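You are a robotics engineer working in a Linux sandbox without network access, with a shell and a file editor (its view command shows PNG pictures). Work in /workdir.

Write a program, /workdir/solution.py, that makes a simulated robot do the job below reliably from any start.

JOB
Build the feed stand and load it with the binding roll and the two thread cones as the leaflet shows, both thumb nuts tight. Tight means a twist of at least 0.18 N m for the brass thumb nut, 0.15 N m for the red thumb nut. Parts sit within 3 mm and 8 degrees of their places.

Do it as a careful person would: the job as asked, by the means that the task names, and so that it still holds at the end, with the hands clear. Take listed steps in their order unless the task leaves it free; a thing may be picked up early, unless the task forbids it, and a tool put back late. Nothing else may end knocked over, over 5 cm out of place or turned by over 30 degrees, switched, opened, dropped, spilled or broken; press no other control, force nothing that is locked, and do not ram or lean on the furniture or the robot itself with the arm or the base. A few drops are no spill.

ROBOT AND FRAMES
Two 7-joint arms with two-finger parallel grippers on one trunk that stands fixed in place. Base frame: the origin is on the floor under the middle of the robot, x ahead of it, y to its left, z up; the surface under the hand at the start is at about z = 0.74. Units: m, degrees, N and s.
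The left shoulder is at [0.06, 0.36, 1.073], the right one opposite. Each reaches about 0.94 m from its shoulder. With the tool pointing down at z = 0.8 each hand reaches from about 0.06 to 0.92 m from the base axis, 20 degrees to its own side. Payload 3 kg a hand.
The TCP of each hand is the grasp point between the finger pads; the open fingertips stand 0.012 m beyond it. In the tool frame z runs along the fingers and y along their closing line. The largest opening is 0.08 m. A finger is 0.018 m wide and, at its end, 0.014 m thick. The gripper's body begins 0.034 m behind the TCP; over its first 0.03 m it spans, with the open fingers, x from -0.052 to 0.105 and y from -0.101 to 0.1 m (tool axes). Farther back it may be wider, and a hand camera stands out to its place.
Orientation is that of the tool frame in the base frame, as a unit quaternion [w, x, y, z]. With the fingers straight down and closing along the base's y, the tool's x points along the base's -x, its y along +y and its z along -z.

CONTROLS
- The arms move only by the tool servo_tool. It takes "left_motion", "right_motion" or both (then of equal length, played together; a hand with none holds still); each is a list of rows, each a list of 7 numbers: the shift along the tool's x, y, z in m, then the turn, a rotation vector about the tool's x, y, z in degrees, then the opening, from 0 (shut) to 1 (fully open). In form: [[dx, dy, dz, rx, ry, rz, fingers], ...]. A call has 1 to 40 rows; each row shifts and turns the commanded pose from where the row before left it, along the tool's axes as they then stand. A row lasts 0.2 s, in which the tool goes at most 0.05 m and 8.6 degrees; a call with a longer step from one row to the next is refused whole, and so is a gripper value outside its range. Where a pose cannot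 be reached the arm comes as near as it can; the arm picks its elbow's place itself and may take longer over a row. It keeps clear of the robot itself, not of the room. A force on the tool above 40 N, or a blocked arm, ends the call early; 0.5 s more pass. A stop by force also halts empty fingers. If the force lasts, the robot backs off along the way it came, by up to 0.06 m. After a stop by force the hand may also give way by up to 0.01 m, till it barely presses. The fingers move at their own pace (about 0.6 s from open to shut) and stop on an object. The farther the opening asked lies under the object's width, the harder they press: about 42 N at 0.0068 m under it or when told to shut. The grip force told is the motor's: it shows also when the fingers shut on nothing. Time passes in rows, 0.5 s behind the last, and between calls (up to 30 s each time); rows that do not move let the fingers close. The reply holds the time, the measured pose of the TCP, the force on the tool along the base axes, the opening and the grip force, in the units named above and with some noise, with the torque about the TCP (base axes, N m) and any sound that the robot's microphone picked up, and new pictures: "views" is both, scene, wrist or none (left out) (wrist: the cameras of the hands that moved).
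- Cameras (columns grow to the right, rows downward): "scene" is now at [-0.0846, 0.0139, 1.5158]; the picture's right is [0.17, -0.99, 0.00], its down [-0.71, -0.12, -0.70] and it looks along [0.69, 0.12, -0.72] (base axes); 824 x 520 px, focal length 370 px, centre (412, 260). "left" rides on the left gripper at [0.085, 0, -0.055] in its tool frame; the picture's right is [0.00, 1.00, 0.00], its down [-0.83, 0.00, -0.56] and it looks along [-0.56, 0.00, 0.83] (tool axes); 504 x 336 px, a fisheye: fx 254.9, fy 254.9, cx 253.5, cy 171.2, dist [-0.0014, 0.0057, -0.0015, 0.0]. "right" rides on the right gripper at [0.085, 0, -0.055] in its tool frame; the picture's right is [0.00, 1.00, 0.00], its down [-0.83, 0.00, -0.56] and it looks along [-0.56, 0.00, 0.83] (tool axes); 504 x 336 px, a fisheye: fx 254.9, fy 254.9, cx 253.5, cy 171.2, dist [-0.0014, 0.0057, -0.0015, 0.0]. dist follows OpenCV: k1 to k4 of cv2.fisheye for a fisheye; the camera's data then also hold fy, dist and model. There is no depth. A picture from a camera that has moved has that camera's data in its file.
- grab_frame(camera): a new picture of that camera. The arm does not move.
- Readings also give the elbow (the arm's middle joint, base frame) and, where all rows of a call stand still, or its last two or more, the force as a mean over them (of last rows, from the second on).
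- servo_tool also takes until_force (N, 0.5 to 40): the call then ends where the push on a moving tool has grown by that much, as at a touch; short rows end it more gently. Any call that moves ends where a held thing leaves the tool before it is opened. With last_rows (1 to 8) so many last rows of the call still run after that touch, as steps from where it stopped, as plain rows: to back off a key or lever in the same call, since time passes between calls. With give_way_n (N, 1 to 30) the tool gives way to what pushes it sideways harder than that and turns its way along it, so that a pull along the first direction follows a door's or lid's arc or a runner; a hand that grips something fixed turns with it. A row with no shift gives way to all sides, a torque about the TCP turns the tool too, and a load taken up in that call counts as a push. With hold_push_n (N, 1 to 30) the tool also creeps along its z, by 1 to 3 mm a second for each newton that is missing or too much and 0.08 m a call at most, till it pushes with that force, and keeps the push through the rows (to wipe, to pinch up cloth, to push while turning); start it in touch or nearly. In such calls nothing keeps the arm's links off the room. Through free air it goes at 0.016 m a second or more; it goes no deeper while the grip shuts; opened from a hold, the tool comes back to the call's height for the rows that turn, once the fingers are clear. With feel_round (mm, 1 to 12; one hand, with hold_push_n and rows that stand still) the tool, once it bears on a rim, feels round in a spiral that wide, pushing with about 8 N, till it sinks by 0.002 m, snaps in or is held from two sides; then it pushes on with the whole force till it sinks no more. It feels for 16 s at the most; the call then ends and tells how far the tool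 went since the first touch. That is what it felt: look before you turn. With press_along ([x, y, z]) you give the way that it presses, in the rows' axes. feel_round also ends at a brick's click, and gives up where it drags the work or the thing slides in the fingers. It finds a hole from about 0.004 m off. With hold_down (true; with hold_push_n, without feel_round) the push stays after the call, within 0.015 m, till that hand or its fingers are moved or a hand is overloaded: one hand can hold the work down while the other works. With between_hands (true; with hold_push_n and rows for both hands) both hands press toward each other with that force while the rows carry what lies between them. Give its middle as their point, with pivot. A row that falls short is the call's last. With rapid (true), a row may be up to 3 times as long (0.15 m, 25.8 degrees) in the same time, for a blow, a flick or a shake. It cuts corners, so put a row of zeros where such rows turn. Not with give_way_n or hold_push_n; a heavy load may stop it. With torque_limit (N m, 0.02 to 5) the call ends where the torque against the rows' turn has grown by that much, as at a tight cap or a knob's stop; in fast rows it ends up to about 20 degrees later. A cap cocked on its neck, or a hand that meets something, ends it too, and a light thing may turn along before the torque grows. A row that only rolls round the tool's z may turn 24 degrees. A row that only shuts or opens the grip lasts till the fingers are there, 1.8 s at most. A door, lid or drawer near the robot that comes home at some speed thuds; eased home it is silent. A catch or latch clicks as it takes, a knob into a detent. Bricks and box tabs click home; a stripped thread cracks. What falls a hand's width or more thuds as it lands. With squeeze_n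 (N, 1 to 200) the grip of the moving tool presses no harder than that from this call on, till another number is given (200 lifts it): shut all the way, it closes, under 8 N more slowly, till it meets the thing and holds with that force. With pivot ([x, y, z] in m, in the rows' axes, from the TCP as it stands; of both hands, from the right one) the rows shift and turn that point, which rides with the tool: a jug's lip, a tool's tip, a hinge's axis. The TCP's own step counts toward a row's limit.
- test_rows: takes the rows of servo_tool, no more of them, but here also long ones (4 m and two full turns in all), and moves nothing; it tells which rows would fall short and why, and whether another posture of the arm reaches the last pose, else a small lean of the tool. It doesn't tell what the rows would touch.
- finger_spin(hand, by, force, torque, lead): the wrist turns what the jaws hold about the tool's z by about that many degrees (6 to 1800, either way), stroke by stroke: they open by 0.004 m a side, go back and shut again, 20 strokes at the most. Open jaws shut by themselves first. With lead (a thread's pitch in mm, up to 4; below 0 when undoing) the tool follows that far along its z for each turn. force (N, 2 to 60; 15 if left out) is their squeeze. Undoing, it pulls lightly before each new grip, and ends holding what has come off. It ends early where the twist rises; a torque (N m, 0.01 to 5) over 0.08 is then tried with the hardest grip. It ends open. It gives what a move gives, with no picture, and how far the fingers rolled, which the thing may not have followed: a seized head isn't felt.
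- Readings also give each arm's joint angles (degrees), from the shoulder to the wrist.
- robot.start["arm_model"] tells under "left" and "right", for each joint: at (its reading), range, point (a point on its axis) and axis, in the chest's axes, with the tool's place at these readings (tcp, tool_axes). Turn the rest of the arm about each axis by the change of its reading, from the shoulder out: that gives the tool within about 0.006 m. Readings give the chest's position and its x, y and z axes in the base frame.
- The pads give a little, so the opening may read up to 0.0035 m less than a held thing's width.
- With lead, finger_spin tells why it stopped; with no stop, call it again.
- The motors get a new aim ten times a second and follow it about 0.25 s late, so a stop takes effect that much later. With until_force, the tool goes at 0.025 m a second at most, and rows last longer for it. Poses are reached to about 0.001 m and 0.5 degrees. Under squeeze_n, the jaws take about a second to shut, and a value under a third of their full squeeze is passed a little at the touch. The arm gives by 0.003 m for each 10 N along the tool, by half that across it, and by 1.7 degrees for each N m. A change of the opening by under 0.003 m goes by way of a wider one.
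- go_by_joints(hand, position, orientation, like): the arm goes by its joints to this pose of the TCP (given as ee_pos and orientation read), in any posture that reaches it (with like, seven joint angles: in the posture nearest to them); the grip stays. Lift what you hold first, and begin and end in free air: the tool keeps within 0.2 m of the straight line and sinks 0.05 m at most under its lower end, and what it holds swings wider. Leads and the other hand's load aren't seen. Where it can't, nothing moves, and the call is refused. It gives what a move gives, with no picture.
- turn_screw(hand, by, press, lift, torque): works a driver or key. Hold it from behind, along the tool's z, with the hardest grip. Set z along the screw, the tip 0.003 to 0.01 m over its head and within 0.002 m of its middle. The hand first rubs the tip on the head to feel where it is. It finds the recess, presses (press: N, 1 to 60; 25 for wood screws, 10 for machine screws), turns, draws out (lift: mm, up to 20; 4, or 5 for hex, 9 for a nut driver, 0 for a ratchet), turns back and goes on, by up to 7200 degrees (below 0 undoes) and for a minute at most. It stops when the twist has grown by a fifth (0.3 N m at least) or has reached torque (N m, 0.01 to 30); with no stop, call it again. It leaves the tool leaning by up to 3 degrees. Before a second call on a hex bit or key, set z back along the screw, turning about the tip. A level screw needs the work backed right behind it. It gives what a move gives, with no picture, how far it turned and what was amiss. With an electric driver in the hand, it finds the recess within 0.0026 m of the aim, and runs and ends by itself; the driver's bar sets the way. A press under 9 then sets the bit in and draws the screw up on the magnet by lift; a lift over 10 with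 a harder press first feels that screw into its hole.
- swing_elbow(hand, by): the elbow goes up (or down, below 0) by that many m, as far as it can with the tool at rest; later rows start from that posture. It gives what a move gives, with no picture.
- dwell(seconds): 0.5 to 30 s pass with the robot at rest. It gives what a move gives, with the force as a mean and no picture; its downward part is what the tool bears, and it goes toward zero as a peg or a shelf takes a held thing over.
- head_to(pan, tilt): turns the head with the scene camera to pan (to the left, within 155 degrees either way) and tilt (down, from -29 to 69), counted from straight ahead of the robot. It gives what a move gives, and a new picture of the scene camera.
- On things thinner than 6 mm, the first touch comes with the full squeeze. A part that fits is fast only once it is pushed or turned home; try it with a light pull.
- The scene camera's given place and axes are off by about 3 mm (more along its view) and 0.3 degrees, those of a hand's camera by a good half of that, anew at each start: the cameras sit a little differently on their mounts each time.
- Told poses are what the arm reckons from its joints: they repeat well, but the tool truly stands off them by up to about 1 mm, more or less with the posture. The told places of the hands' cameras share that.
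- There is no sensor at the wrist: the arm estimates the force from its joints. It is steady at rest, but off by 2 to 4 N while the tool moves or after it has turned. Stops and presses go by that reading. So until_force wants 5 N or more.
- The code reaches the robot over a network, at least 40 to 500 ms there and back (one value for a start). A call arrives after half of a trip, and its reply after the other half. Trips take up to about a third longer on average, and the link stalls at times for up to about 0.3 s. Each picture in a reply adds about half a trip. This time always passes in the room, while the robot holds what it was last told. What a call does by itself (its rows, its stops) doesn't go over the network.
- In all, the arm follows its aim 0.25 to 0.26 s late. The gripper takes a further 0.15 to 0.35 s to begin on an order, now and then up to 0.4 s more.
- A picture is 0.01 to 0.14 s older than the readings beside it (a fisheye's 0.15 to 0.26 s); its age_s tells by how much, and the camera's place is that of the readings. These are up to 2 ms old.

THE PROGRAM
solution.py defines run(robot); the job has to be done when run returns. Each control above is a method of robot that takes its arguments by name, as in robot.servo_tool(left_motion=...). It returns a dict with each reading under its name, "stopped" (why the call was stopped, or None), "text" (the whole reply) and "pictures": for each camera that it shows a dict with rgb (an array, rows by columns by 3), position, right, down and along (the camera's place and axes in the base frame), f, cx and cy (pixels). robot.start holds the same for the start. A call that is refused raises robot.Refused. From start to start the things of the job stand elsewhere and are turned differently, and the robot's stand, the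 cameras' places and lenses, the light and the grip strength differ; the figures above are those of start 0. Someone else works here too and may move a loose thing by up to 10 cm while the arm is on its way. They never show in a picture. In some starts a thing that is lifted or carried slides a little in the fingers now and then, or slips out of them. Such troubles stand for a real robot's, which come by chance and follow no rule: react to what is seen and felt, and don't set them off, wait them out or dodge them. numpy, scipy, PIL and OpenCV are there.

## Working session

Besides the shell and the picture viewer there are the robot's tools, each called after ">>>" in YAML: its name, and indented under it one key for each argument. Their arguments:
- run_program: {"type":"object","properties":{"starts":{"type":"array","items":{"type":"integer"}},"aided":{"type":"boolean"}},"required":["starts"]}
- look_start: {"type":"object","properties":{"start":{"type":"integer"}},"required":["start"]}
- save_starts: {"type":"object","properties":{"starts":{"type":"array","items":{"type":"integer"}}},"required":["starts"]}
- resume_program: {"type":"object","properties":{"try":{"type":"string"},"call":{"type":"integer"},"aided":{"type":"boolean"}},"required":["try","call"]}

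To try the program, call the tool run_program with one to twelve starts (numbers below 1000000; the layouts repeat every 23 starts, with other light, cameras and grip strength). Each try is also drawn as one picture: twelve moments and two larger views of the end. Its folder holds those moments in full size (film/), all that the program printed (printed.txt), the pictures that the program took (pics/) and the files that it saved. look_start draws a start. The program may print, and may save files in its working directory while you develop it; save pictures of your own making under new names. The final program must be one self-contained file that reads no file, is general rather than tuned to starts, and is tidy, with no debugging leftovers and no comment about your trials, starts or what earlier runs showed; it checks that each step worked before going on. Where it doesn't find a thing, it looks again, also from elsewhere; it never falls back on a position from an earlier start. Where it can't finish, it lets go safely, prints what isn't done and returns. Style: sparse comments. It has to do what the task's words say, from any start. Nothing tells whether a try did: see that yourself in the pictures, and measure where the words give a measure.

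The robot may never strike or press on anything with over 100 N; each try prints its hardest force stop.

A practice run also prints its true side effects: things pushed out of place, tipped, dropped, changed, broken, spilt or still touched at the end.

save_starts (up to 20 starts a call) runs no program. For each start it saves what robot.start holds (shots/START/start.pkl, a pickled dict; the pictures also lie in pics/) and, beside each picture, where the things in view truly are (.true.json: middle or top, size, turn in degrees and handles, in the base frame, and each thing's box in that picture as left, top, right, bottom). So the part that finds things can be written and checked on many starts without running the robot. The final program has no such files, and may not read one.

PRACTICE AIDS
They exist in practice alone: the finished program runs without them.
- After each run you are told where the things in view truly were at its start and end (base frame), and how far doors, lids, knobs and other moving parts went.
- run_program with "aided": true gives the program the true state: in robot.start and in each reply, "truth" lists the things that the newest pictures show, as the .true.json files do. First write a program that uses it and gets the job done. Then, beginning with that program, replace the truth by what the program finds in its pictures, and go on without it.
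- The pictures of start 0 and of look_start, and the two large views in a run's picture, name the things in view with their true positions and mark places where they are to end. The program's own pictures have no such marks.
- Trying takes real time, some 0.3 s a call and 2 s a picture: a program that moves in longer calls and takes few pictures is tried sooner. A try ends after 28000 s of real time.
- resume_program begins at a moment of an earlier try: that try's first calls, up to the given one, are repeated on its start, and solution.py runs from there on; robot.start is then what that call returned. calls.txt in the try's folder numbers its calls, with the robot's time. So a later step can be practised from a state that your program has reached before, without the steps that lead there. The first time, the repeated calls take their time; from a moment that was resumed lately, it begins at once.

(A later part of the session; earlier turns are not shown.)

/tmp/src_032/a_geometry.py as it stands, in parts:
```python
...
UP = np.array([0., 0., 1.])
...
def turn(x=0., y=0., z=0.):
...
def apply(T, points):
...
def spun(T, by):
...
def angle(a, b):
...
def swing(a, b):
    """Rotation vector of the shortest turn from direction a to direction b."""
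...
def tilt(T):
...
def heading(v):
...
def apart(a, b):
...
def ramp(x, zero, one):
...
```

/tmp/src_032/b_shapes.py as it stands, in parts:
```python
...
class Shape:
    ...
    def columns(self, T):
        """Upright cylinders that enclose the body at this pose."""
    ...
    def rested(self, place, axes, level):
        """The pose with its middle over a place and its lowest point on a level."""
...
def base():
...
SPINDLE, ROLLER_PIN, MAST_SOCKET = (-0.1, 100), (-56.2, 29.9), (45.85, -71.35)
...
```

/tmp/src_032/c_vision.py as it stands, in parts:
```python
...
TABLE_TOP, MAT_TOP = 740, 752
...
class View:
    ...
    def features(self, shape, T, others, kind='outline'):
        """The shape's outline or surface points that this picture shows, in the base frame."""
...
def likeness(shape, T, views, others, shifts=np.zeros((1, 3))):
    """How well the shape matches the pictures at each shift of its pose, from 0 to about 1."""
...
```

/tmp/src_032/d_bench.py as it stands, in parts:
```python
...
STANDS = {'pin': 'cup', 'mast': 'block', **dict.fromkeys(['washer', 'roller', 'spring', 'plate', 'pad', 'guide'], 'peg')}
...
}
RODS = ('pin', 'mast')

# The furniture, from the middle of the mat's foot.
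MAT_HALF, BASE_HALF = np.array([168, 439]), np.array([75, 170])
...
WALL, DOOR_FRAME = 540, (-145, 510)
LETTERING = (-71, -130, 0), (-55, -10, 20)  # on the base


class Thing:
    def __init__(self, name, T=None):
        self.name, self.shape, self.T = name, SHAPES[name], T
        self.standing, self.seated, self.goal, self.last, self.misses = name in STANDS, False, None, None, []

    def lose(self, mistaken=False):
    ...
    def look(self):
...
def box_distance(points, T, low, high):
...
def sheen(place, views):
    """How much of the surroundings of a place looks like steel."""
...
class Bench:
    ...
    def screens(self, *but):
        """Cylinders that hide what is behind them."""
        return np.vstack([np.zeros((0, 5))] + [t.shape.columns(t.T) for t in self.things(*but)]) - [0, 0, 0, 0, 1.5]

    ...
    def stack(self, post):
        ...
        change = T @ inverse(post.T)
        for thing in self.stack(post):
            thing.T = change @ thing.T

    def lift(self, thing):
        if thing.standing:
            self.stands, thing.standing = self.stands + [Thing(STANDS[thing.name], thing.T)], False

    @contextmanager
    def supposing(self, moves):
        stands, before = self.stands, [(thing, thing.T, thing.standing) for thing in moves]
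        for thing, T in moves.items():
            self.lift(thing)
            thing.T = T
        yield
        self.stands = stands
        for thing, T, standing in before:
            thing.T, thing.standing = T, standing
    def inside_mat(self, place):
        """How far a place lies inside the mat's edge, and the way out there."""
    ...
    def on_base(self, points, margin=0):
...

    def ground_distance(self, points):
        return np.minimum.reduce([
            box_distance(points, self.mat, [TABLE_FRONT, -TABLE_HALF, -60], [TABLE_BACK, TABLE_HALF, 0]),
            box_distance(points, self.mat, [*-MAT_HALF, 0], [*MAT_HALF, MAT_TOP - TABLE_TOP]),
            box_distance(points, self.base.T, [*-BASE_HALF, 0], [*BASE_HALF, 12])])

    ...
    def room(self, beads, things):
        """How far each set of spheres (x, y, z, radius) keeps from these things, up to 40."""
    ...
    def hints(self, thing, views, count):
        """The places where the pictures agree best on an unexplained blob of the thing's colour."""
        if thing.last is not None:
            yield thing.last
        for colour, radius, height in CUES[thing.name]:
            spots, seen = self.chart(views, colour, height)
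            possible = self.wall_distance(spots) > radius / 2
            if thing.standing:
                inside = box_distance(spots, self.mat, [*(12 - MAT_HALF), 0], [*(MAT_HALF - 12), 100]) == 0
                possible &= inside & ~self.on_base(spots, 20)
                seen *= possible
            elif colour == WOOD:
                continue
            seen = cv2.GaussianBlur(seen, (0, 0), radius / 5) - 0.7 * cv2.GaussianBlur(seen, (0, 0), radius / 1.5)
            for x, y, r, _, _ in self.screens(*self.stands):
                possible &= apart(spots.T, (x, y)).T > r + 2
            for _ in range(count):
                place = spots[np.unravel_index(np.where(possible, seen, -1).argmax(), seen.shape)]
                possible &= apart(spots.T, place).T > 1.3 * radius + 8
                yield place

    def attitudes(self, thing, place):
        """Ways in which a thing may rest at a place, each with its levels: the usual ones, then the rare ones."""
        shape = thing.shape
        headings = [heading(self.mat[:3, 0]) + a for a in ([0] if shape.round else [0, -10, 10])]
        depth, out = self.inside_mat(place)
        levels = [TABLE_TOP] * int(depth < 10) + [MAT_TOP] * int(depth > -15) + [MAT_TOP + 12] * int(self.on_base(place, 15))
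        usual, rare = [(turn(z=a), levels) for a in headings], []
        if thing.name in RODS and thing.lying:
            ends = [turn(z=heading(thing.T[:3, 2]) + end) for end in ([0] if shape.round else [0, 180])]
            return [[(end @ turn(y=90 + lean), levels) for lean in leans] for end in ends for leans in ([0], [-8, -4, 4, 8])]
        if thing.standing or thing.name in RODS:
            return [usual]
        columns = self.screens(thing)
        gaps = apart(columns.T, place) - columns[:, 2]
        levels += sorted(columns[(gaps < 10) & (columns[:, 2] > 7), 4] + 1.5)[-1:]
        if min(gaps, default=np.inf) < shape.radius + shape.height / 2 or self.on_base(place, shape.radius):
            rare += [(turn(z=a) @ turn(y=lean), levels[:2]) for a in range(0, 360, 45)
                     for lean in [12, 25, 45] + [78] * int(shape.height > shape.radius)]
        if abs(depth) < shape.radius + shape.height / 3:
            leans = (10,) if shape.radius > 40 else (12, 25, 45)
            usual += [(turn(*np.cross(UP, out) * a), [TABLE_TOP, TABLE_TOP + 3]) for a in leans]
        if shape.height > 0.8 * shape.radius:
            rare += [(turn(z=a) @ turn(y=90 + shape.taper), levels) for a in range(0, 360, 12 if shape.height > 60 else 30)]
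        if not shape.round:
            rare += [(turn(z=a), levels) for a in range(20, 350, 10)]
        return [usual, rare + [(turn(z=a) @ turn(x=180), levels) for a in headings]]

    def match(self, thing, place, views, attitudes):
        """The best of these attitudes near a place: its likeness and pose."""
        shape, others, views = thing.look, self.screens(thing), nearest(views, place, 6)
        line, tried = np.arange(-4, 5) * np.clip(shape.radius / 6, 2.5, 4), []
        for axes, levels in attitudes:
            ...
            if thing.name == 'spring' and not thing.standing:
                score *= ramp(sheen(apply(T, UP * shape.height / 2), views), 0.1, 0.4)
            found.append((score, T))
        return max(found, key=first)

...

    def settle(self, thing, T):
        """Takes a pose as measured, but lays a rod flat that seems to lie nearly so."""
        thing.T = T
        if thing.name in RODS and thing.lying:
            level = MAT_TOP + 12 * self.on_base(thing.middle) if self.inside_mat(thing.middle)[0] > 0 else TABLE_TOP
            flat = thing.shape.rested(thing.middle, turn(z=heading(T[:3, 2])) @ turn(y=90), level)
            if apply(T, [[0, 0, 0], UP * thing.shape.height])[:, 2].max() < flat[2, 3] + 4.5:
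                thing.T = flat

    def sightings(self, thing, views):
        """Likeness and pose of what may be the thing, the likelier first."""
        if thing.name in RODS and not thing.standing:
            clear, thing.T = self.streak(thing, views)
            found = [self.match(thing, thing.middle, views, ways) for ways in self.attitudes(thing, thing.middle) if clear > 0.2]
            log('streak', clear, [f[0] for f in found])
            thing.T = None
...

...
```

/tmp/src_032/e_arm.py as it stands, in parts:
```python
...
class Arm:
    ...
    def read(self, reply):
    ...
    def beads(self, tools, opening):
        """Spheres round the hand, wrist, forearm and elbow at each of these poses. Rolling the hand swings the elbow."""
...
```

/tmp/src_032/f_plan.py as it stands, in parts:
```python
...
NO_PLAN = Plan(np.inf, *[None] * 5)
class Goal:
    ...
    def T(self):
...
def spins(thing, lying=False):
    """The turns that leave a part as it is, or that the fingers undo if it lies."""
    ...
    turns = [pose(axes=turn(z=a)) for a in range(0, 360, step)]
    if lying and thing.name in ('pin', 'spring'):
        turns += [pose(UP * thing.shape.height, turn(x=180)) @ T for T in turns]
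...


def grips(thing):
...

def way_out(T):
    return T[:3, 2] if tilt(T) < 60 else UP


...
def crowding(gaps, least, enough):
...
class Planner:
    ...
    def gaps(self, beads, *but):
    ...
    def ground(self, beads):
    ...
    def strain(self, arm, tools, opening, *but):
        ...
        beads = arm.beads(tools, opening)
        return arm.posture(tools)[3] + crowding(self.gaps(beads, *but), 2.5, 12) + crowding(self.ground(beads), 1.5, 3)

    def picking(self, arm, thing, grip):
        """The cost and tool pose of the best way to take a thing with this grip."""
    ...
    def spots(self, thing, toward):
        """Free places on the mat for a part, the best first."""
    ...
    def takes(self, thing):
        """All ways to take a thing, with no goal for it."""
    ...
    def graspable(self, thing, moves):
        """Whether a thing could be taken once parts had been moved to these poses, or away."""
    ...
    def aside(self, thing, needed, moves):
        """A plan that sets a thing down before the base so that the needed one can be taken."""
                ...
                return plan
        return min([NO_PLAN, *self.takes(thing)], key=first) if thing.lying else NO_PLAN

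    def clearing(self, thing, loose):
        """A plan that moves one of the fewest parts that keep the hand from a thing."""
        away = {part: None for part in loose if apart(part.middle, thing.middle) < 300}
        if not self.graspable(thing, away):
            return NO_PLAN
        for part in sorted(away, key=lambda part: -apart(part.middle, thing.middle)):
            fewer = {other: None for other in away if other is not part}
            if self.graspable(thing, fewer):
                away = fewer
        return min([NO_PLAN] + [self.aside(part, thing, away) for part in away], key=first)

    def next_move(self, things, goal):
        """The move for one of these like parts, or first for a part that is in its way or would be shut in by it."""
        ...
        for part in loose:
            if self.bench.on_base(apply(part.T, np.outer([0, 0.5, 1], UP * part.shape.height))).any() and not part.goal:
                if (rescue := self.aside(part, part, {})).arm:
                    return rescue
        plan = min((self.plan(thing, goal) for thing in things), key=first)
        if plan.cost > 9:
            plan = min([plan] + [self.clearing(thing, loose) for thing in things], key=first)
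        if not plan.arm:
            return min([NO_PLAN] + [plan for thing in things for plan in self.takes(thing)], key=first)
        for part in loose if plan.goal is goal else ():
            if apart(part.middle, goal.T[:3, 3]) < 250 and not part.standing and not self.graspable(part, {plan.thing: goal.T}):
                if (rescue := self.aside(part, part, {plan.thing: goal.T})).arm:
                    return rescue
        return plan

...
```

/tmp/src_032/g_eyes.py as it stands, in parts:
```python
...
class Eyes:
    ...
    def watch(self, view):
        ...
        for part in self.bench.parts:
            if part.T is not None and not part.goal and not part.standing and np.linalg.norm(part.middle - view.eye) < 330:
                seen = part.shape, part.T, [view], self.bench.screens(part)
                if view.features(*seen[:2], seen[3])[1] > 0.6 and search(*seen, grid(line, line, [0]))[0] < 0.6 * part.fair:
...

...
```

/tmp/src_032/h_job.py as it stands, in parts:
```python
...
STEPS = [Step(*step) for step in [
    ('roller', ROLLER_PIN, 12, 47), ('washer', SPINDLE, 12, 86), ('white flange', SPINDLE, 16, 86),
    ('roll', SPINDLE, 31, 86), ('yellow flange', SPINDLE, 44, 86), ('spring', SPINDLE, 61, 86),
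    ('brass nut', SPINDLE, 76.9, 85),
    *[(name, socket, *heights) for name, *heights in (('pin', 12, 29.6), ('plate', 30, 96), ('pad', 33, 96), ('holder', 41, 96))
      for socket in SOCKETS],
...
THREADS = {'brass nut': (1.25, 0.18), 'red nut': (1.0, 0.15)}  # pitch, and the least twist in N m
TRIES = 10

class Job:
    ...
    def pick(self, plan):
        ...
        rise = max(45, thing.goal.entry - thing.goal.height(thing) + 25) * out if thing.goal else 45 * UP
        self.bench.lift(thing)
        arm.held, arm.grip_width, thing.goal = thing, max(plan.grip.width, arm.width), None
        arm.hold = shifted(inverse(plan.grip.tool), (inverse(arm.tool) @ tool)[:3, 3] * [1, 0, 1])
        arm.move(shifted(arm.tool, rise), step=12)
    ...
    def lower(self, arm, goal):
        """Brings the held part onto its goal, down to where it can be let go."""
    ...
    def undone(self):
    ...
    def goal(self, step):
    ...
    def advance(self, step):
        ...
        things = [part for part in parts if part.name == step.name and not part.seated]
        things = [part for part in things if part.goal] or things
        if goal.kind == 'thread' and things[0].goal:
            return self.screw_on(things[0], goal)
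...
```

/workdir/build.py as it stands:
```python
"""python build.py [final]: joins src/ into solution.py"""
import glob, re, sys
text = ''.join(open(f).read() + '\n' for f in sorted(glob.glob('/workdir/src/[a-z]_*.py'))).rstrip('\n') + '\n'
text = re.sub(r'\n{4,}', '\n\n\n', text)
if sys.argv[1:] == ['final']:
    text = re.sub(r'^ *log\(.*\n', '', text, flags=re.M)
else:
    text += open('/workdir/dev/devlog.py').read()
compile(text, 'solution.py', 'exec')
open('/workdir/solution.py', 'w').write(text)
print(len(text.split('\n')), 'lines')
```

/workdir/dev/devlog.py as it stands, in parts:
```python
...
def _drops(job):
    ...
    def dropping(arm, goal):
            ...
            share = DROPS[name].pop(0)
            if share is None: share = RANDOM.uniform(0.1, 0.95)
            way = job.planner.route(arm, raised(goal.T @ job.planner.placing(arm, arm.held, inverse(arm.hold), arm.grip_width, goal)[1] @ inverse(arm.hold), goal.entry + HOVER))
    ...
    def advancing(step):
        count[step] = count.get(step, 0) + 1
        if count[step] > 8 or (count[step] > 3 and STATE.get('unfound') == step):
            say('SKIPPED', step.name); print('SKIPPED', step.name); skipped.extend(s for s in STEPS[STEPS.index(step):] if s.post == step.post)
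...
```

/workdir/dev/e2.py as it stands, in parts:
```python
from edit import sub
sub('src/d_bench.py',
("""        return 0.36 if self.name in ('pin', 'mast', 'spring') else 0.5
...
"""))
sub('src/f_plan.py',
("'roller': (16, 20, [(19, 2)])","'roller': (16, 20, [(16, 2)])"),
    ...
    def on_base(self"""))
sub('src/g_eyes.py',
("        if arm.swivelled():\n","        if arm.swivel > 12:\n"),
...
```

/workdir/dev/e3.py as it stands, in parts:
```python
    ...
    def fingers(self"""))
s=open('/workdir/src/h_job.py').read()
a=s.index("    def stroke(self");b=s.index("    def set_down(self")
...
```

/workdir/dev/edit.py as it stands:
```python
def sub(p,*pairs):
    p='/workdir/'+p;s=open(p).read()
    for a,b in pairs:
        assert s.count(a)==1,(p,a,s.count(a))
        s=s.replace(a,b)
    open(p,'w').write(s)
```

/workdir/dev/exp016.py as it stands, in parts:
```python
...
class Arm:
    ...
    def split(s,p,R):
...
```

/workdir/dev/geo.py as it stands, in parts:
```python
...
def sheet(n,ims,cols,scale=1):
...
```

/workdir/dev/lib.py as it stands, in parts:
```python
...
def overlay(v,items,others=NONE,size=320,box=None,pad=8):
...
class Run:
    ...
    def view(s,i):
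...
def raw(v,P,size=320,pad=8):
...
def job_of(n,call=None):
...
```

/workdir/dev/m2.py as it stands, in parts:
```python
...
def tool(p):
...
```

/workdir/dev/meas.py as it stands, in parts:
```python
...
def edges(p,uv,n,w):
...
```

```bash
cd /workdir/dev; python - <<'E'
from edit import sub
sub('src/d_bench.py',
("""RODS = ('pin', 'mast')
""","""RODS = ('pin', 'mast')
EITHER_WAY_UP = ('pin', 'spring', 'roller', 'washer', 'pad', 'roll')
"""),
("""LETTERING = (-71, -130, 0), (-55, -10, 20)  # on the base
""","""LETTERING = (-71, -130, 0), (-55, -10, 30)  # on the base
"""),
("""        self.standing, self.seated, self.goal, self.last, self.misses = name in STANDS, False, None, None, []
""","""        self.standing, self.seated, self.goal = name in STANDS, False, None
        self.last, self.taken_from, self.misses = None, None, []
"""),
("""        if thing.last is not None:
            yield thing.last
        for colour""","""        yield from (place for place in (thing.last, thing.taken_from) if place is not None)
        for part in self.parts:
            if part.seated and part.name == 'yellow flange' and thing.last is not None and apart(thing.last, part.middle) < 100:
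                yield from (apply(spun(part.T, a), [r, 0, 10]) for r, step in ((28, 45), (48, 24)) for a in range(0, 360, step))
        for colour"""),
("""        return [usual, rare + [(turn(z=a) @ turn(x=180), levels) for a in headings]]
""","""        if thing.name not in (*EITHER_WAY_UP, *THREADS):
            rare += [(turn(z=a) @ turn(x=180), levels) for a in headings]
        return [ways for ways in (usual, rare) if ways]
"""),
("""                score *= ramp(sheen(apply(T, UP * shape.height / 2), views), 0.1, 0.4)
""","""                middle = apply(T, UP * shape.height / 2)
                score *= ramp(sheen(middle, views), 0.1, 0.4) * (box_distance(middle, self.base.T, *LETTERING) > 12)
"""),
("""but lays a rod flat that seems to lie nearly so.\"\"\"
        thing.T = T
        if thing.name in RODS and thing.lying:
""","""but lays flat what seems to lie nearly so.\"\"\"
        thing.T, ends = T, [[0, 0, 0], UP * thing.shape.height]
        if thing.lying and thing.name != 'guide':
"""),
("""@ turn(y=90), level)
            if apply(T, [[0, 0, 0], UP * thing.shape.height])[:, 2].max() < flat[2, 3] + 4.5:
""","""@ turn(y=90 + thing.shape.taper), level)
            if (apply(T, ends) - apply(flat, ends))[:, 2].max() < 4.5:
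"""))
sub('src/f_plan.py',
("if lying and thing.name in ('pin', 'spring'):","if lying and thing.name in EITHER_WAY_UP:"),
("""    def clearing(self, thing, loose):
        \"\"\"A plan that moves one of the fewest parts that keep the hand from a thing.\"\"\"
        away = {part: None for part in loose if apart(part.middle, thing.middle) < 300}
        if not self.graspable(thing, away):
            return NO_PLAN
        for part in sorted(away, key=lambda part: -apart(part.middle, thing.middle)):
            fewer = {other: None for other in away if other is not part}
            if self.graspable(thing, fewer):
                away = fewer
        return min([NO_PLAN] + [self.aside(part, thing, away) for part in away], key=first)
""","""    def clearing(self, thing, movable):
        \"\"\"A plan that moves one of the fewest parts that keep the hand from a thing.\"\"\"
        away = {part: None for part in movable if part is not thing and apart(part.middle, thing.middle) < 300}
        if not self.graspable(thing, away):
            return NO_PLAN
        for part in sorted(away, key=lambda part: (rank(part), -apart(part.middle, thing.middle))):
            fewer = {other: None for other in away if other is not part}
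            if not any(under(other, part) for other in fewer) and self.graspable(thing, fewer):
                away = fewer
        tops = [part for part in away if not any(under(part, other) for other in away)]
        return min([NO_PLAN] + [self.aside(part, thing, away) for part in tops], key=first)

    def freeing(self, thing, moves):
        \"\"\"A plan that gets a stray part into the open, if need be by first taking fitted parts off again.\"\"\"
        plan = self.aside(thing, thing, moves)
        if plan.arm or thing.last is None:
            return plan
        return self.clearing(thing, [part for part in self.bench.parts
                                     if part.T is not None and not (part.goal and part.goal.step.post == SPINDLE)])
"""),
("""                if (rescue := self.aside(part, part, {})).arm:
""","""                if (rescue := self.freeing(part, {})).arm:
"""),
("""        if not plan.arm:
            return min([NO_PLAN] + [plan for thing in things for plan in self.takes(thing)], key=first)
""","""        if not plan.arm:
            plan = min([NO_PLAN] + [plan for thing in things for plan in self.takes(thing)], key=first)
        if not plan.arm:
            return min((self.freeing(thing, {}) for thing in things), key=first)
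"""),
("""                if (rescue := self.aside(part, part, {plan.thing: goal.T})).arm:
""","""                if (rescue := self.freeing(part, {plan.thing: goal.T})).arm:
"""),
("""def way_out(T):""","""def rank(part):
    return STEPS.index(part.goal.step) if part.goal else len(STEPS)


def under(lower, upper):
    return lower.goal and upper.goal and lower.goal.step.post == upper.goal.step.post and rank(lower) < rank(upper)


def way_out(T):"""))
sub('src/h_job.py',
("TRIES = 10","TRIES = 16"),
("""        arm.held, arm.grip_width, thing.goal = thing, max(plan.grip.width, arm.width), None
""","""        thing.taken_from, thing.goal, thing.seated = thing.middle, None, False
        arm.held, arm.grip_width = thing, max(plan.grip.width, arm.width)
"""),
("""        things = [part for part in things if part.goal] or things
""","""        things = [part for part in things if part.goal] or [part for part in things if self.bench.astray(part)] or things
"""))
sub('src/f_plan.py',("""            if self.bench.on_base(apply(part.T, np.outer([0, 0.5, 1], UP * part.shape.height))).any() and not part.goal:
                if (rescue := self.freeing(part, {})).arm:
                    return rescue
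""","""            if self.bench.astray(part) and (rescue := self.freeing(part, {})).arm:
                return rescue
"""))
sub('src/d_bench.py',("""    def ground_distance(self, points):""","""    def astray(self, part):
        return not part.goal and self.on_base(apply(part.T, np.outer([0, 0.5, 1], UP * part.shape.height))).any()

    def ground_distance(self, points):"""))
E
cat > t92.py <<'E'
from lib import *
import time
def show(p,goal): return 'none' if not p.arm else '%s %s cost %.1f pitch %d %s'%(p.thing.name,p.arm.side,p.cost,angle(p.grip.tool[:3,2],-UP),'GOAL' if p.goal is goal else 'to %s t%d'%(np.round(p.goal.T[:3,3]),tilt(p.goal.T)) if p.goal else 'FETCH')
def play(n,call,steps=8,fix=None):
    job=job_of(n,call);b=job.bench
    if fix: fix(job)
    for t in b.parts:
        if t.T is not None and not t.goal and not t.standing: b.settle(t,t.T)
    n0=len(job.undone())
    for k in range(steps):
        step=job.undone()[0];goal=job.goal(step)
        things=[p for p in b.parts if p.name==step.name and not p.seated and p.T is not None]
        things=[p for p in things if p.goal] or [p for p in things if b.astray(p)] or things
        t0=time.time();p=job.planner.next_move(things,goal);print(n,call,step.name,'->',show(p,goal),'%.1fs'%(time.time()-t0))
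        if not p.arm or not p.goal: break
        b.lift(p.thing);p.thing.T=p.goal.seat;p.thing.goal=p.goal if p.goal.host else None;p.thing.seated=bool(p.goal.host)
        if len(job.undone())<n0 and not any(t.T is not None and b.astray(t) for t in b.parts): break
if __name__=='__main__':
    for a in sys.argv[1:]:
        n,c=a.split(':');play(n,int(c))
E
OMP_NUM_THREADS=1 timeout 550 python t92.py 031_5:304 031_5:320 031_9:362 031_16:352 031_5:170 031_11:466 031_11:478 2>&1 | head -60
```

```text
031_5 304 spring -> spring left cost 24.2 pitch 89 to [567. 244. 760.] t89 14.8s
031_5 304 spring -> spring right cost 6.5 pitch 39 GOAL 4.0s
031_5 304 brass nut -> brass nut left cost 0.3 pitch 0 GOAL 2.3s
031_5 304 plate -> none 2.5s
031_5 320 spring -> spring left cost 23.7 pitch 89 to [567. 244. 760.] t89 15.8s
031_5 320 spring -> spring right cost 6.5 pitch 39 GOAL 2.0s
Traceback (most recent call last):
  File "/workdir/dev/t92.py", line 20, in <module>
    n,c=a.split(':');play(n,int(c))
                     ~~~~^^^^^^^^^^
  File "/workdir/dev/t92.py", line 14, in play
    t0=time.time();p=job.planner.next_move(things,goal);print(n,call,step.name,'->',show(p,goal),'%.1fs'%(time.time()-t0))
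                     ~~~~~~~~~~~~~~~~~~~~~^^^^^^^^^^^^^
  File "/workdir/src/f_plan.py", line 273, in next_move
    plan = min((self.plan(thing, goal) for thing in things), key=first)
ValueError: min() iterable argument is empty
```

```bash
cd /workdir/dev; python - <<'E'
from edit import sub
sub('dev/t92.py',("    n0=len(job.undone())\n","""    und=job.undone;last=max(rank(p) for p in b.parts if p.seated);skip=[s for s in und() if STEPS.index(s)<last and s.name!=STEPS[last].name]
    job.undone=lambda:[s for s in und() if s not in skip]
    n0=len(job.undone())
"""))
E
cat > t93.py <<'E'
from lib import *
job=job_of(sys.argv[1],int(sys.argv[2]));b=job.bench;P=job.planner
t=[p for p in b.parts if p.name==sys.argv[3] and p.T is not None and p.last is not None][0]
print(np.round(t.T[:3,3],1),tilt(t.T))
mov=[p for p in b.parts if p.T is not None and p is not t and not (p.goal and p.goal.step.post==SPINDLE)]
for away in ({}, {p:None for p in mov}):
  with b.supposing(away):
    for g in grips(t)[:6]:
        arm=job.arms[1];tools=t.T@spins(t,t.lying)@g.tool;be=arm.beads(tools,g.opening)
        print('pitch %d'%angle(g.tool[:3,2],-UP),'z %.1f'%g.tool[2,3],'gap',np.round(P.gaps(be,t).max(),1),'ground',np.round(P.ground(be).max(),1),'self',np.round(b.room(be,[t]).max(),1),'cost',[round(P.picking(a,t,g)[0],1) for a in job.arms])
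E
OMP_NUM_THREADS=1 timeout 550 python t93.py 031_5 304 plate 2>&1 | head -60;  OMP_NUM_THREADS=1 timeout 550 python t92.py 031_9:362 031_16:352 031_5:170 031_11:466 031_11:478 2>&1 | head -60
```

```text
[697.4   1.5 762.4] 0.07169366168053715
pitch 0 z 9.0 gap -2.5 ground -2.5 self 5.5 cost [np.float64(inf), np.float64(inf)]
pitch 0 z 14.5 gap -2.5 ground 0.7 self 5.5 cost [np.float64(inf), np.float64(inf)]
pitch 9 z 8.9 gap -0.4 ground -2.5 self 5.5 cost [np.float64(inf), np.float64(inf)]
pitch 9 z 8.9 gap -0.4 ground -2.5 self 5.5 cost [np.float64(inf), np.float64(inf)]
pitch 9 z 14.4 gap 0.1 ground -0.4 self 5.5 cost [np.float64(inf), np.float64(inf)]
pitch 9 z 14.4 gap 0.1 ground -0.4 self 5.5 cost [np.float64(inf), np.float64(inf)]
pitch 0 z 9.0 gap 13.4 ground -2.5 self 5.5 cost [np.float64(inf), np.float64(inf)]
pitch 0 z 14.5 gap 13.9 ground 0.7 self 5.5 cost [np.float64(inf), np.float64(inf)]
pitch 9 z 8.9 gap 8.7 ground -2.5 self 5.5 cost [np.float64(inf), np.float64(inf)]
pitch 9 z 8.9 gap 13.6 ground -2.5 self 5.5 cost [np.float64(inf), np.float64(inf)]
pitch 9 z 14.4 gap 10.6 ground -0.4 self 5.5 cost [np.float64(inf), np.float64(inf)]
pitch 9 z 14.4 gap 14.3 ground -0.4 self 5.5 cost [np.float64(inf), np.float64(inf)]
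031_9 362 pad -> none 3.9s
031_16 352 pad -> none 4.0s
Traceback (most recent call last):
  File "/workdir/dev/t92.py", line 22, in <module>
    n,c=a.split(':');play(n,int(c))
                     ~~~~^^^^^^^^^^
  File "/workdir/dev/t92.py", line 16, in play
    t0=time.time();p=job.planner.next_move(things,goal);print(n,call,step.name,'->',show(p,goal),'%.1fs'%(time.time()-t0))
                     ~~~~~~~~~~~~~~~~~~~~~^^^^^^^^^^^^^
  File "/workdir/src/f_plan.py", line 273, in next_move
    plan = min((self.plan(thing, goal) for thing in things), key=first)
ValueError: min() iterable argument is empty
```

```bash
cd /workdir/dev; python - <<'E'
from edit import sub
s=open('/workdir/src/d_bench.py').read()
a=s.index("    def settle(self");b=s.index("    def sightings(self")
s=s[:a]+'''    def settle(self, thing, T):
        """Takes a pose as measured, but lays a fallen part flat that seems to rest nearly so."""
        thing.T, shape = T, thing.shape
        if thing.lying and thing.name != 'guide':
            axes, slack = turn(z=heading(T[:3, 2])) @ turn(y=90 + shape.taper), 4.5
        elif thing.last is not None and not thing.goal and not thing.standing and tilt(T) < 8:
            axes, slack = turn(*swing(T[:3, 2], UP)) @ T[:3, :3], 1.5
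        else:
            return
        level = MAT_TOP + 12 * self.on_base(thing.middle) if self.inside_mat(thing.middle)[0] > 0 else TABLE_TOP
        flat = shape.rested(thing.middle, axes, level)
        if shape.columns(T)[:, 4].max() < shape.columns(flat)[:, 4].max() + slack:
            thing.T = flat

'''+s[b:]
open('/workdir/src/d_bench.py','w').write(s)
sub('src/f_plan.py',("crowding(self.ground(beads), 1.5, 3)","crowding(self.ground(beads), 0.9, 3)"))
sub('dev/t92.py',("        t0=time.time();p=job","        if not things: break\n        t0=time.time();p=job"))
sub('dev/t93.py',("grips(t)[:6]","grips(t)[:30:2]"),("round(P.picking(a,t,g)[0],1)","float(round(P.picking(a,t,g)[0],1))"))
E
OMP_NUM_THREADS=1 timeout 550 python t93.py 031_9 362 pad 2>&1 | head -60;  OMP_NUM_THREADS=1 timeout 550 python t92.py 031_5:304 031_5:320 031_5:170 031_11:466 031_11:478 2>&1 | head -60
```

```text
[689.6   1.6 781.8] 43.60254919977693
pitch 0 z 9.0 gap -10.4 ground 9.4 self 5.3 cost [inf, inf]
pitch 9 z 8.9 gap -3.7 ground 9.8 self 5.3 cost [inf, inf]
pitch 9 z 14.4 gap -2.5 ground 14.3 self 5.3 cost [inf, inf]
pitch 17 z 8.8 gap -2.5 ground 10.3 self 5.3 cost [inf, inf]
pitch 17 z 14.0 gap -2.5 ground 15.1 self 5.3 cost [inf, inf]
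pitch 25 z 8.5 gap -1.5 ground 10.9 self 5.3 cost [inf, inf]
pitch 25 z 13.5 gap 2.0 ground 15.9 self 5.3 cost [inf, inf]
pitch 32 z 8.2 gap -1.5 ground 11.5 self 5.3 cost [inf, inf]
pitch 39 z 7.9 gap -1.4 ground 12.1 self 5.3 cost [inf, inf]
pitch 32 z 13.0 gap 1.6 ground 16.7 self 5.3 cost [inf, inf]
pitch 45 z 7.5 gap 0.1 ground 12.5 self 5.3 cost [inf, inf]
pitch 39 z 12.4 gap -0.5 ground 17.3 self 5.3 cost [inf, inf]
pitch 45 z 11.7 gap -0.7 ground 17.7 self 5.3 cost [inf, inf]
pitch 52 z 7.0 gap -0.5 ground 11.6 self 5.3 cost [inf, inf]
pitch 52 z 10.7 gap 1.0 ground 16.8 self 5.3 cost [inf, inf]
pitch 0 z 9.0 gap 12.4 ground 9.4 self 5.3 cost [inf, 2.2]
pitch 9 z 8.9 gap 10.6 ground 9.8 self 5.3 cost [inf, 2.1]
pitch 9 z 14.4 gap 14.6 ground 14.3 self 5.3 cost [inf, 2.5]
pitch 17 z 8.8 gap 11.6 ground 10.3 self 5.3 cost [inf, 2.3]
pitch 17 z 14.0 gap 11.3 ground 15.1 self 5.3 cost [inf, 2.7]
pitch 25 z 8.5 gap 13.6 ground 10.9 self 5.3 cost [inf, 2.9]
pitch 25 z 13.5 gap 12.8 ground 15.9 self 5.3 cost [inf, 3.0]
pitch 32 z 8.2 gap 15.2 ground 11.5 self 5.3 cost [2.8, 3.5]
pitch 39 z 7.9 gap 16.7 ground 12.1 self 5.3 cost [3.2, 4.0]
pitch 32 z 13.0 gap 15.0 ground 16.7 self 5.3 cost [2.8, 3.4]
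pitch 45 z 7.5 gap 17.7 ground 12.5 self 5.3 cost [3.6, 4.4]
pitch 39 z 12.4 gap 16.2 ground 17.3 self 5.3 cost [2.9, 3.7]
pitch 45 z 11.7 gap 17.1 ground 17.7 self 5.3 cost [3.1, 4.0]
pitch 52 z 7.0 gap 15.4 ground 11.6 self 5.3 cost [4.7, 4.8]
pitch 52 z 10.7 gap 17.2 ground 16.8 self 5.3 cost [4.2, 4.3]
031_5 304 plate -> pin left cost 0.1 pitch 0 to [575.  60. 752.] t0 4.1s
031_5 304 pin -> plate left cost 1.6 pitch 0 to [594. 380. 752.] t0 0.4s
031_5 304 pin -> pin left cost 0.1 pitch 0 GOAL 0.3s
031_5 304 plate -> plate right cost 1.9 pitch 9 GOAL 1.5s
031_11 466 holder -> holder right cost 6.7 pitch 52 GOAL 1.5s
031_11 478 holder -> holder right cost 6.6 pitch 52 GOAL 1.6s
```

```bash
cd /workdir/dev; cat > t94.py <<'E'
from lib import *
job=job_of('031_9',362);b=job.bench;P=job.planner
t=[p for p in b.parts if p.name=='pad' and p.T is not None and p.last is not None][0]
a0=P.aside
def aside(thing,needed,moves):
    p=a0(thing,needed,moves);print('aside',thing.name,np.round(thing.T[:3,3]),[(m.name,np.round(m.T[:3,3]).tolist()) for m in moves],p.cost,[round(float(q.cost),1) for q in P.takes(thing)][:8]);return p
P.aside=aside
print(P.freeing(t,{}).cost)
for q in b.parts:
    if q.name=='plate':
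        for g in grips(q)[:8]:
            arm=job.arms[1];tools=q.T@spins(q)@g.tool;be=arm.beads(tools,g.opening)
            print(np.round(q.T[:3,3]),'pitch %d'%angle(g.tool[:3,2],-UP),'z %.1f'%g.tool[2,3],'gap',np.round(P.gaps(be,q).max(),1))
E
OMP_NUM_THREADS=1 python t94.py | head -30
```

```text
aside pad [690.   2. 782.] [] inf [inf, inf, inf, inf, inf, inf, inf, inf]
aside plate [677. -60. 781.] [('plate', [677.0, -60.0, 781.0]), ('pin', [677.0, -60.0, 763.0])] inf [inf, inf, inf, inf, inf, inf, inf, inf]
inf
[677. -60. 781.] pitch 0 z 9.0 gap -7.5
[677. -60. 781.] pitch 0 z 14.5 gap -7.6
[677. -60. 781.] pitch 9 z 8.9 gap -6.9
[677. -60. 781.] pitch 9 z 8.9 gap -6.9
[677. -60. 781.] pitch 9 z 14.4 gap -7.0
[677. -60. 781.] pitch 9 z 14.4 gap -7.0
[677. -60. 781.] pitch 17 z 8.8 gap -6.5
[677. -60. 781.] pitch 17 z 8.8 gap -6.5
[677.  38. 781.] pitch 0 z 9.0 gap -7.6
[677.  38. 781.] pitch 0 z 14.5 gap -7.6
[677.  38. 781.] pitch 9 z 8.9 gap -7.0
[677.  38. 781.] pitch 9 z 8.9 gap -7.0
[677.  38. 781.] pitch 9 z 14.4 gap -6.8
[677.  38. 781.] pitch 9 z 14.4 gap -6.8
[677.  38. 781.] pitch 17 z 8.8 gap -6.2
[677.  38. 781.] pitch 17 z 8.8 gap -6.2
```

```bash
cd /workdir/dev; python - <<'E'
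from edit import sub
sub('src/f_plan.py',("""        return self.clearing(thing, [part for part in self.bench.parts
                                     if part.T is not None and not (part.goal and part.goal.step.post == SPINDLE)])
""","""        fast = [part for part in self.bench.parts if part.goal and (part.goal.step.post == SPINDLE or part.name in ('plate', 'pad'))]
        return self.clearing(thing, [part for part in self.bench.parts if part.T is not None and part not in fast])
"""))
sub('src/h_job.py',("""        self.bench.lift(thing)
        thing.taken_from, thing.goal, thing.seated = thing.middle, None, False
""","""        self.bench.take(thing)
"""))
sub('src/d_bench.py',("""    @contextmanager
""","""    def take(self, thing):
        \"\"\"A thing leaves its place, and what sat on it is loose again.\"\"\"
        self.lift(thing)
        for part in self.stack(thing):
            part.taken_from, part.goal, part.seated = part.middle, None, False

    @contextmanager
"""))
sub('dev/t92.py',("b.lift(p.thing);p.thing.T","b.take(p.thing);p.thing.T"),("steps=8","steps=14"))
E
OMP_NUM_THREADS=1 timeout 550 python t92.py 031_9:362 031_16:352 031_16:532 031_5:304 2>&1 | head -60
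```

```text
031_9 362 pad -> pin left cost 0.1 pitch 0 to [574.  60. 752.] t0 8.4s
031_9 362 pin -> pin left cost 0.3 pitch 0 to [574. 110. 752.] t0 5.9s
031_9 362 pin -> plate right cost 0.4 pitch 0 to [ 674. -190.  752.] t0 2.4s
031_9 362 pin -> pad right cost 2.2 pitch 9 to [ 604. -290.  753.] t0 2.0s
031_9 362 pin -> plate left cost 1.2 pitch 0 to [594. 380. 752.] t0 0.5s
031_9 362 pin -> pin left cost 0.1 pitch 0 GOAL 0.3s
031_9 362 pin -> pin left cost 0.3 pitch 0 GOAL 0.3s
031_9 362 plate -> plate right cost 1.3 pitch 0 GOAL 0.5s
031_9 362 plate -> plate left cost 2.1 pitch 0 GOAL 0.3s
031_9 362 pad -> pad right cost 0.8 pitch 0 GOAL 0.6s
031_16 352 pad -> pin left cost 0.3 pitch 0 to [575. 110. 752.] t0 6.7s
031_16 352 pin -> pin left cost 0.1 pitch 0 to [575.  60. 752.] t0 5.4s
031_16 352 pin -> plate right cost 0.3 pitch 0 to [ 675. -140.  752.] t0 2.5s
031_16 352 pin -> plate left cost 1.2 pitch 0 to [594. 440. 752.] t0 2.5s
031_16 352 pin -> pin left cost 0.1 pitch 0 GOAL 2.3s
031_16 352 pin -> pin left cost 0.3 pitch 0 GOAL 3.7s
031_16 352 plate -> pin left cost 0.3 pitch 0 to [575. 110. 752.] t0 1.5s
031_16 352 pin -> pin left cost 0.3 pitch 0 GOAL 3.7s
031_16 352 plate -> pin left cost 0.3 pitch 0 to [575. 110. 752.] t0 1.4s
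031_16 352 pin -> pin left cost 0.3 pitch 0 GOAL 3.6s
031_16 352 plate -> pin left cost 0.3 pitch 0 to [575. 110. 752.] t0 1.5s
031_16 352 pin -> pin left cost 0.3 pitch 0 GOAL 3.7s
031_16 352 plate -> pin left cost 0.3 pitch 0 to [575. 110. 752.] t0 1.5s
031_16 352 pin -> pin left cost 0.3 pitch 0 GOAL 3.8s
031_5 304 plate -> pin left cost 0.1 pitch 0 to [575.  60. 752.] t0 3.7s
031_5 304 pin -> plate left cost 1.6 pitch 0 to [594. 380. 752.] t0 0.4s
031_5 304 pin -> pin left cost 0.1 pitch 0 GOAL 0.4s
031_5 304 plate -> plate right cost 1.9 pitch 9 GOAL 1.7s
```

```bash
cd /workdir/dev; python - <<'E'
from edit import sub
sub('src/f_plan.py',("key=first) if thing.lying else NO_PLAN","key=first) if tilt(thing.T) > 8 else NO_PLAN"))
sub('dev/t92.py',("        if not p.arm or not p.goal: break\n","        if not p.arm: break\n        if not p.goal: p=p._replace(goal=next(job.planner.spots(p.thing,p.thing.middle))[0])\n"),
("and s.name!=STEPS[last].name]","and (s.name!=STEPS[last].name or last>16)]"))
E
OMP_NUM_THREADS=1 timeout 550 python t92.py 031_16:352 031_16:532  2>&1 | head -60
```

```text
031_16 352 pad -> pin left cost 0.3 pitch 0 to [575. 110. 752.] t0 8.3s
031_16 352 pin -> pin left cost 0.1 pitch 0 to [575.  60. 752.] t0 6.9s
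031_16 352 pin -> pad right cost 6.5 pitch 61 FETCH 1.6s
031_16 352 pin -> plate left cost 1.2 pitch 0 to [594. 440. 752.] t0 0.6s
031_16 352 pin -> plate left cost 0.3 pitch 0 to [805. 370. 752.] t0 0.3s
031_16 352 pin -> pin left cost 0.1 pitch 0 GOAL 0.3s
031_16 352 pin -> pin left cost 0.3 pitch 0 GOAL 0.3s
031_16 352 plate -> plate left cost 1.2 pitch 0 GOAL 0.6s
031_16 352 plate -> plate left cost 2.0 pitch 0 GOAL 0.4s
031_16 352 pad -> pad right cost 0.8 pitch 0 GOAL 0.7s
```

```bash
cd /workdir; grep -c "gone" runs/0[23]*/log.txt | grep -v ":0" | head -30; grep -h "gone" runs/027*/log.txt runs/03*/log.txt | cut -c11- | sort | uniq -c; cd dev; cat > t95.py <<'E'
from lib import *
job=job_of('031_9',362);b=job.bench;r=Run('031_9');v=r.view(364);t=part(job,'red nut')
print(t.T[:3,3],v.eye,v.features(t.shape,t.T,b.screens(t))[1],likeness(t.shape,t.T,[v],b.screens(t)))
P=apply(t.T,t.shape.edges[:,:3])
sheet('show',[raw(v,P,400,30),overlay(v,[(t.shape,t.T)],b.screens(t),400,P,30),cv2.resize(v.rgb[::-1,::-1],(400,400))],3)
E
python t95.py
```

```text
runs/027_start52/log.txt:1
runs/030_start3/log.txt:1
runs/031_start1/log.txt:1
runs/031_start11/log.txt:1
runs/031_start9/log.txt:3
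      2  gone holder
      1  gone plate
      3  gone red nut
      1  gone roll
[ 878.22477366 -347.60277423  751.14845632] [ 666.86945035 -226.04316209  895.10354651] 0.6992481203007519 [0.10785594]
```

View /workdir/pics/show.png

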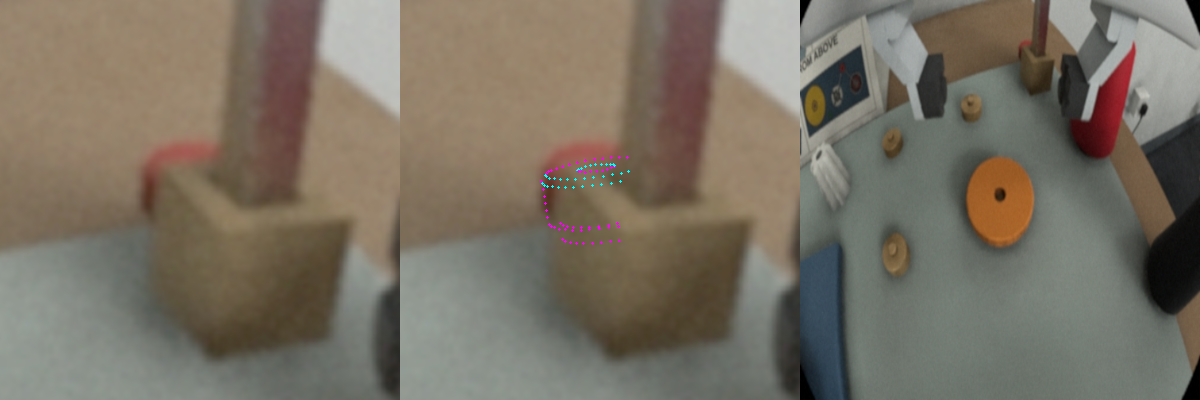

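```bash
cd /workdir/dev; python - <<'E'
from edit import sub
sub('src/d_bench.py',("[t.shape.columns(t.T) for t in self.things(*but)]","[t.look.columns(t.T) for t in self.things(*but)]"))
sub('src/g_eyes.py',("""            if part.T is not None and not part.goal and not part.standing and np.linalg.norm(part.middle - view.eye) < 330:
""","""            if part.T is None or part.goal or part.standing or (part.last is not None and apart(part.last, part.middle) < 6):
                continue
            if np.linalg.norm(part.middle - view.eye) < 330:
"""))
sub('dev/devlog.py',("if count[step] > 8 or","if count[step] > 13 or"),("RANDOM.uniform(0.1, 0.95)","RANDOM.uniform(0.05, 0.85)"))
E
grep -n "def look" -A3 ../src/d_bench.py; cat t10.py | head -40; cat t10s.py | head -20; cat t19.py | head -40
```

```text
45:    def look(self):
46-        return self.shape + SHAPES[STANDS[self.name]] if self.standing else self.shape
47-
48-    @property
from lib import *
import time
out={}
for k in map(int,sys.argv[1:]):
    d,V=calibrated(k);b=Bench();b.base.T=d['base'];b.mat=pose([715.5,59.5+d['off'],740])
    views=V['left'][:5]+V['right'][:5]
    for t in b.parts:
        t0=time.time();f=b.find(t,views)
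        out.setdefault(t.name,[]).append((k,f,true_err(d,t.name,t.T) if f else (999,0),tilt(t.T) if f else 0,t.standing,time.time()-t0))
    pickle.dump((b.base.T,b.mat,[(t.T,t.standing) for t in b.parts]),open('/workdir/dev/found%d.pkl'%k,'wb'))
pickle.dump(out,open('/tmp/det%s.pkl'%sys.argv[1],'wb'))
import pickle,glob,numpy as np
O={}
for f in glob.glob('/tmp/det*.pkl'):
    for n,l in pickle.load(open(f,'rb')).items(): O.setdefault(n,[]).extend(l)
for n,L in O.items():
    bad=['%d:%.2f e%d t%d/%d'%(k,f,e[0],t,e[1]) for k,f,e,t,st,_ in L if e[0]>4.5 or abs(t-e[1])>5]
    b=[x[1] for x in L]
    print('%-13s %.2f..%.2f med %.2f st %d %.1fs'%(n,min(b),max(b),np.median(b),sum(x[4] for x in L),np.mean([x[5] for x in L])),bad)
from lib import *
import time
def goals(b):
    on=lambda at,z,e,kind='post': Goal(b.base,pose((*at,z)),e-z,kind)
    yield 'roller',on(ROLLER_PIN,12,47)
    yield 'washer',on(SPINDLE,12,86)
    yield 'white flange',on(SPINDLE,16,86)
    yield 'roll',on(SPINDLE,31,86,'hub')
    yield 'yellow flange',on(SPINDLE,44,86)
    yield 'spring',on(SPINDLE,61,86)
    yield 'brass nut',on(SPINDLE,78.3,86,'thread')
    for s in SOCKETS: yield 'pin',on(s,12,29.6)
    for n,z in (('plate',30),('pad',33),('holder',41)):
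        for s in SOCKETS: yield n,on(s,z,96)
    yield 'black cone',on(SOCKETS[0],41,96)
    yield 'red cone',on(SOCKETS[1],41,96)
    yield 'mast',on(MAST_SOCKET,12,42)
    yield 'guide',on(MAST_SOCKET,161,180)
    yield 'red nut',on(MAST_SOCKET,183,192.5,'thread')
for k in map(int,sys.argv[1:]):
    b=bench_of(k);arms=[Arm(Fake,s) for s in ('left','right')];P=Planner(b,arms);t0=time.time();out=[]
    for name,goal in goals(b):
        for it in range(8):
            cands=[t for t in b.parts if t.name==name and not t.seated]
            plan=P.next_move(cands,goal)
            if not plan.arm:
                pickle.dump((b,goal),open('/tmp/stuck%d.pkl'%k,'wb'))
                out.append('**%s NONE**'%name);t=cands[0];t.T=goal.T;t.seated=True;t.standing=False;break
            if not plan.goal: out.append('**%s FETCH**'%name);t=plan.thing;t.T=goal.T;t.seated=True;break
            t=plan.thing;c,turns,h=P.placing(plan.arm,t,plan.grip.tool,plan.grip.width,plan.goal or goal)
            pitch=angle(plan.grip.tool[:3,2],-UP)
            if plan.cost>2.5 or plan.goal is not goal or len(sys.argv)==2: out.append('%s:%s%s c%.1f p%d h%d'%(t.name,plan.arm.side[0],'' if plan.goal is goal else '>'+plan.goal.kind+str(plan.goal.T[:2,3].round().astype(int).tolist()),plan.cost,pitch,h))
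            if t.standing: b.stands.append(Thing(STANDS[t.name],t.T));t.standing=False
            t.T=plan.goal.T@turns
            if plan.goal is goal:
                t.seated=True
                if name=='roll': t.T=raised(goal.T,-12)
                break
    print(k,'%ds'%(time.time()-t0),' | '.join(out),flush=True)
```

```bash
cd /workdir/dev; export OMP_NUM_THREADS=1; rm -f /tmp/det*.pkl; (python t10.py $(seq 0 11) & python t10.py $(seq 12 22); wait) 2>&1 | head; python t10s.py | head -30
```

```text
yellow flange 0.83..0.89 med 0.87 st 0 0.3s []
white flange  0.81..0.89 med 0.87 st 0 0.4s []
roll          0.90..0.96 med 0.93 st 0 0.3s []
red cone      0.79..1.02 med 0.97 st 0 1.6s []
pad           0.91..1.02 med 0.97 st 46 0.3s []
washer        1.07..1.12 med 1.11 st 23 0.3s []
plate         0.69..0.74 med 0.72 st 46 0.6s []
mast          0.75..0.87 med 0.82 st 23 0.5s []
black cone    0.83..0.96 med 0.93 st 0 0.6s []
roller        0.81..0.88 med 0.85 st 23 0.3s []
guide         0.85..0.95 med 0.90 st 23 0.6s ['10:0.86 e4 t0/0']
holder        0.70..1.00 med 0.80 st 0 1.0s ['15:0.79 e5 t95/96', '18:0.70 e4 t95/96']
brass nut     0.82..0.98 med 0.92 st 0 0.4s ['17:0.82 e-1 t18/0', '19:0.82 e-1 t40/0', '22:0.93 e-1 t5/0', '2:0.95 e-1 t44/0', '3:0.90 e-1 t40/0']
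red nut       0.75..1.01 med 0.91 st 0 0.5s ['15:0.91 e-1 t41/0', '19:0.87 e-1 t10/0', '22:0.91 e-1 t7/0', '0:0.90 e-1 t6/0', '5:0.88 e-1 t38/0', '6:0.97 e-1 t37/0', '11:0.90 e-1 t9/0']
pin           0.82..0.91 med 0.88 st 46 0.4s []
spring        0.56..0.81 med 0.66 st 23 0.4s []
```

```bash
cd /workdir; python build.py; cat > /tmp/drops.txt <<'E'
N = [None]
DROPS = {'by': [{'spring': N*1, 'pin': N*1, 'holder': N*1, 'mast': N*1, 'red nut': N*1, 'washer': N*1, 'plate': [0.85]},
                {'roller': N*1, 'spring': N*1, 'brass nut': N*1, 'pin': N*1, 'black cone': N*1, 'mast': N*1, 'guide': N*1},
                {'white flange': N*1, 'spring': N*1, 'pin': N*1, 'pad': [0.85], 'red cone': N*1, 'guide': N*1, 'red nut': N*1},
                {'roll': N*1, 'yellow flange': N*1, 'brass nut': N*1, 'pad': N*1, 'holder': N*2, 'plate': N*1, 'mast': N*1}]}
E
cat /tmp/drops.txt >> solution.py
```

```text
2017 lines
```

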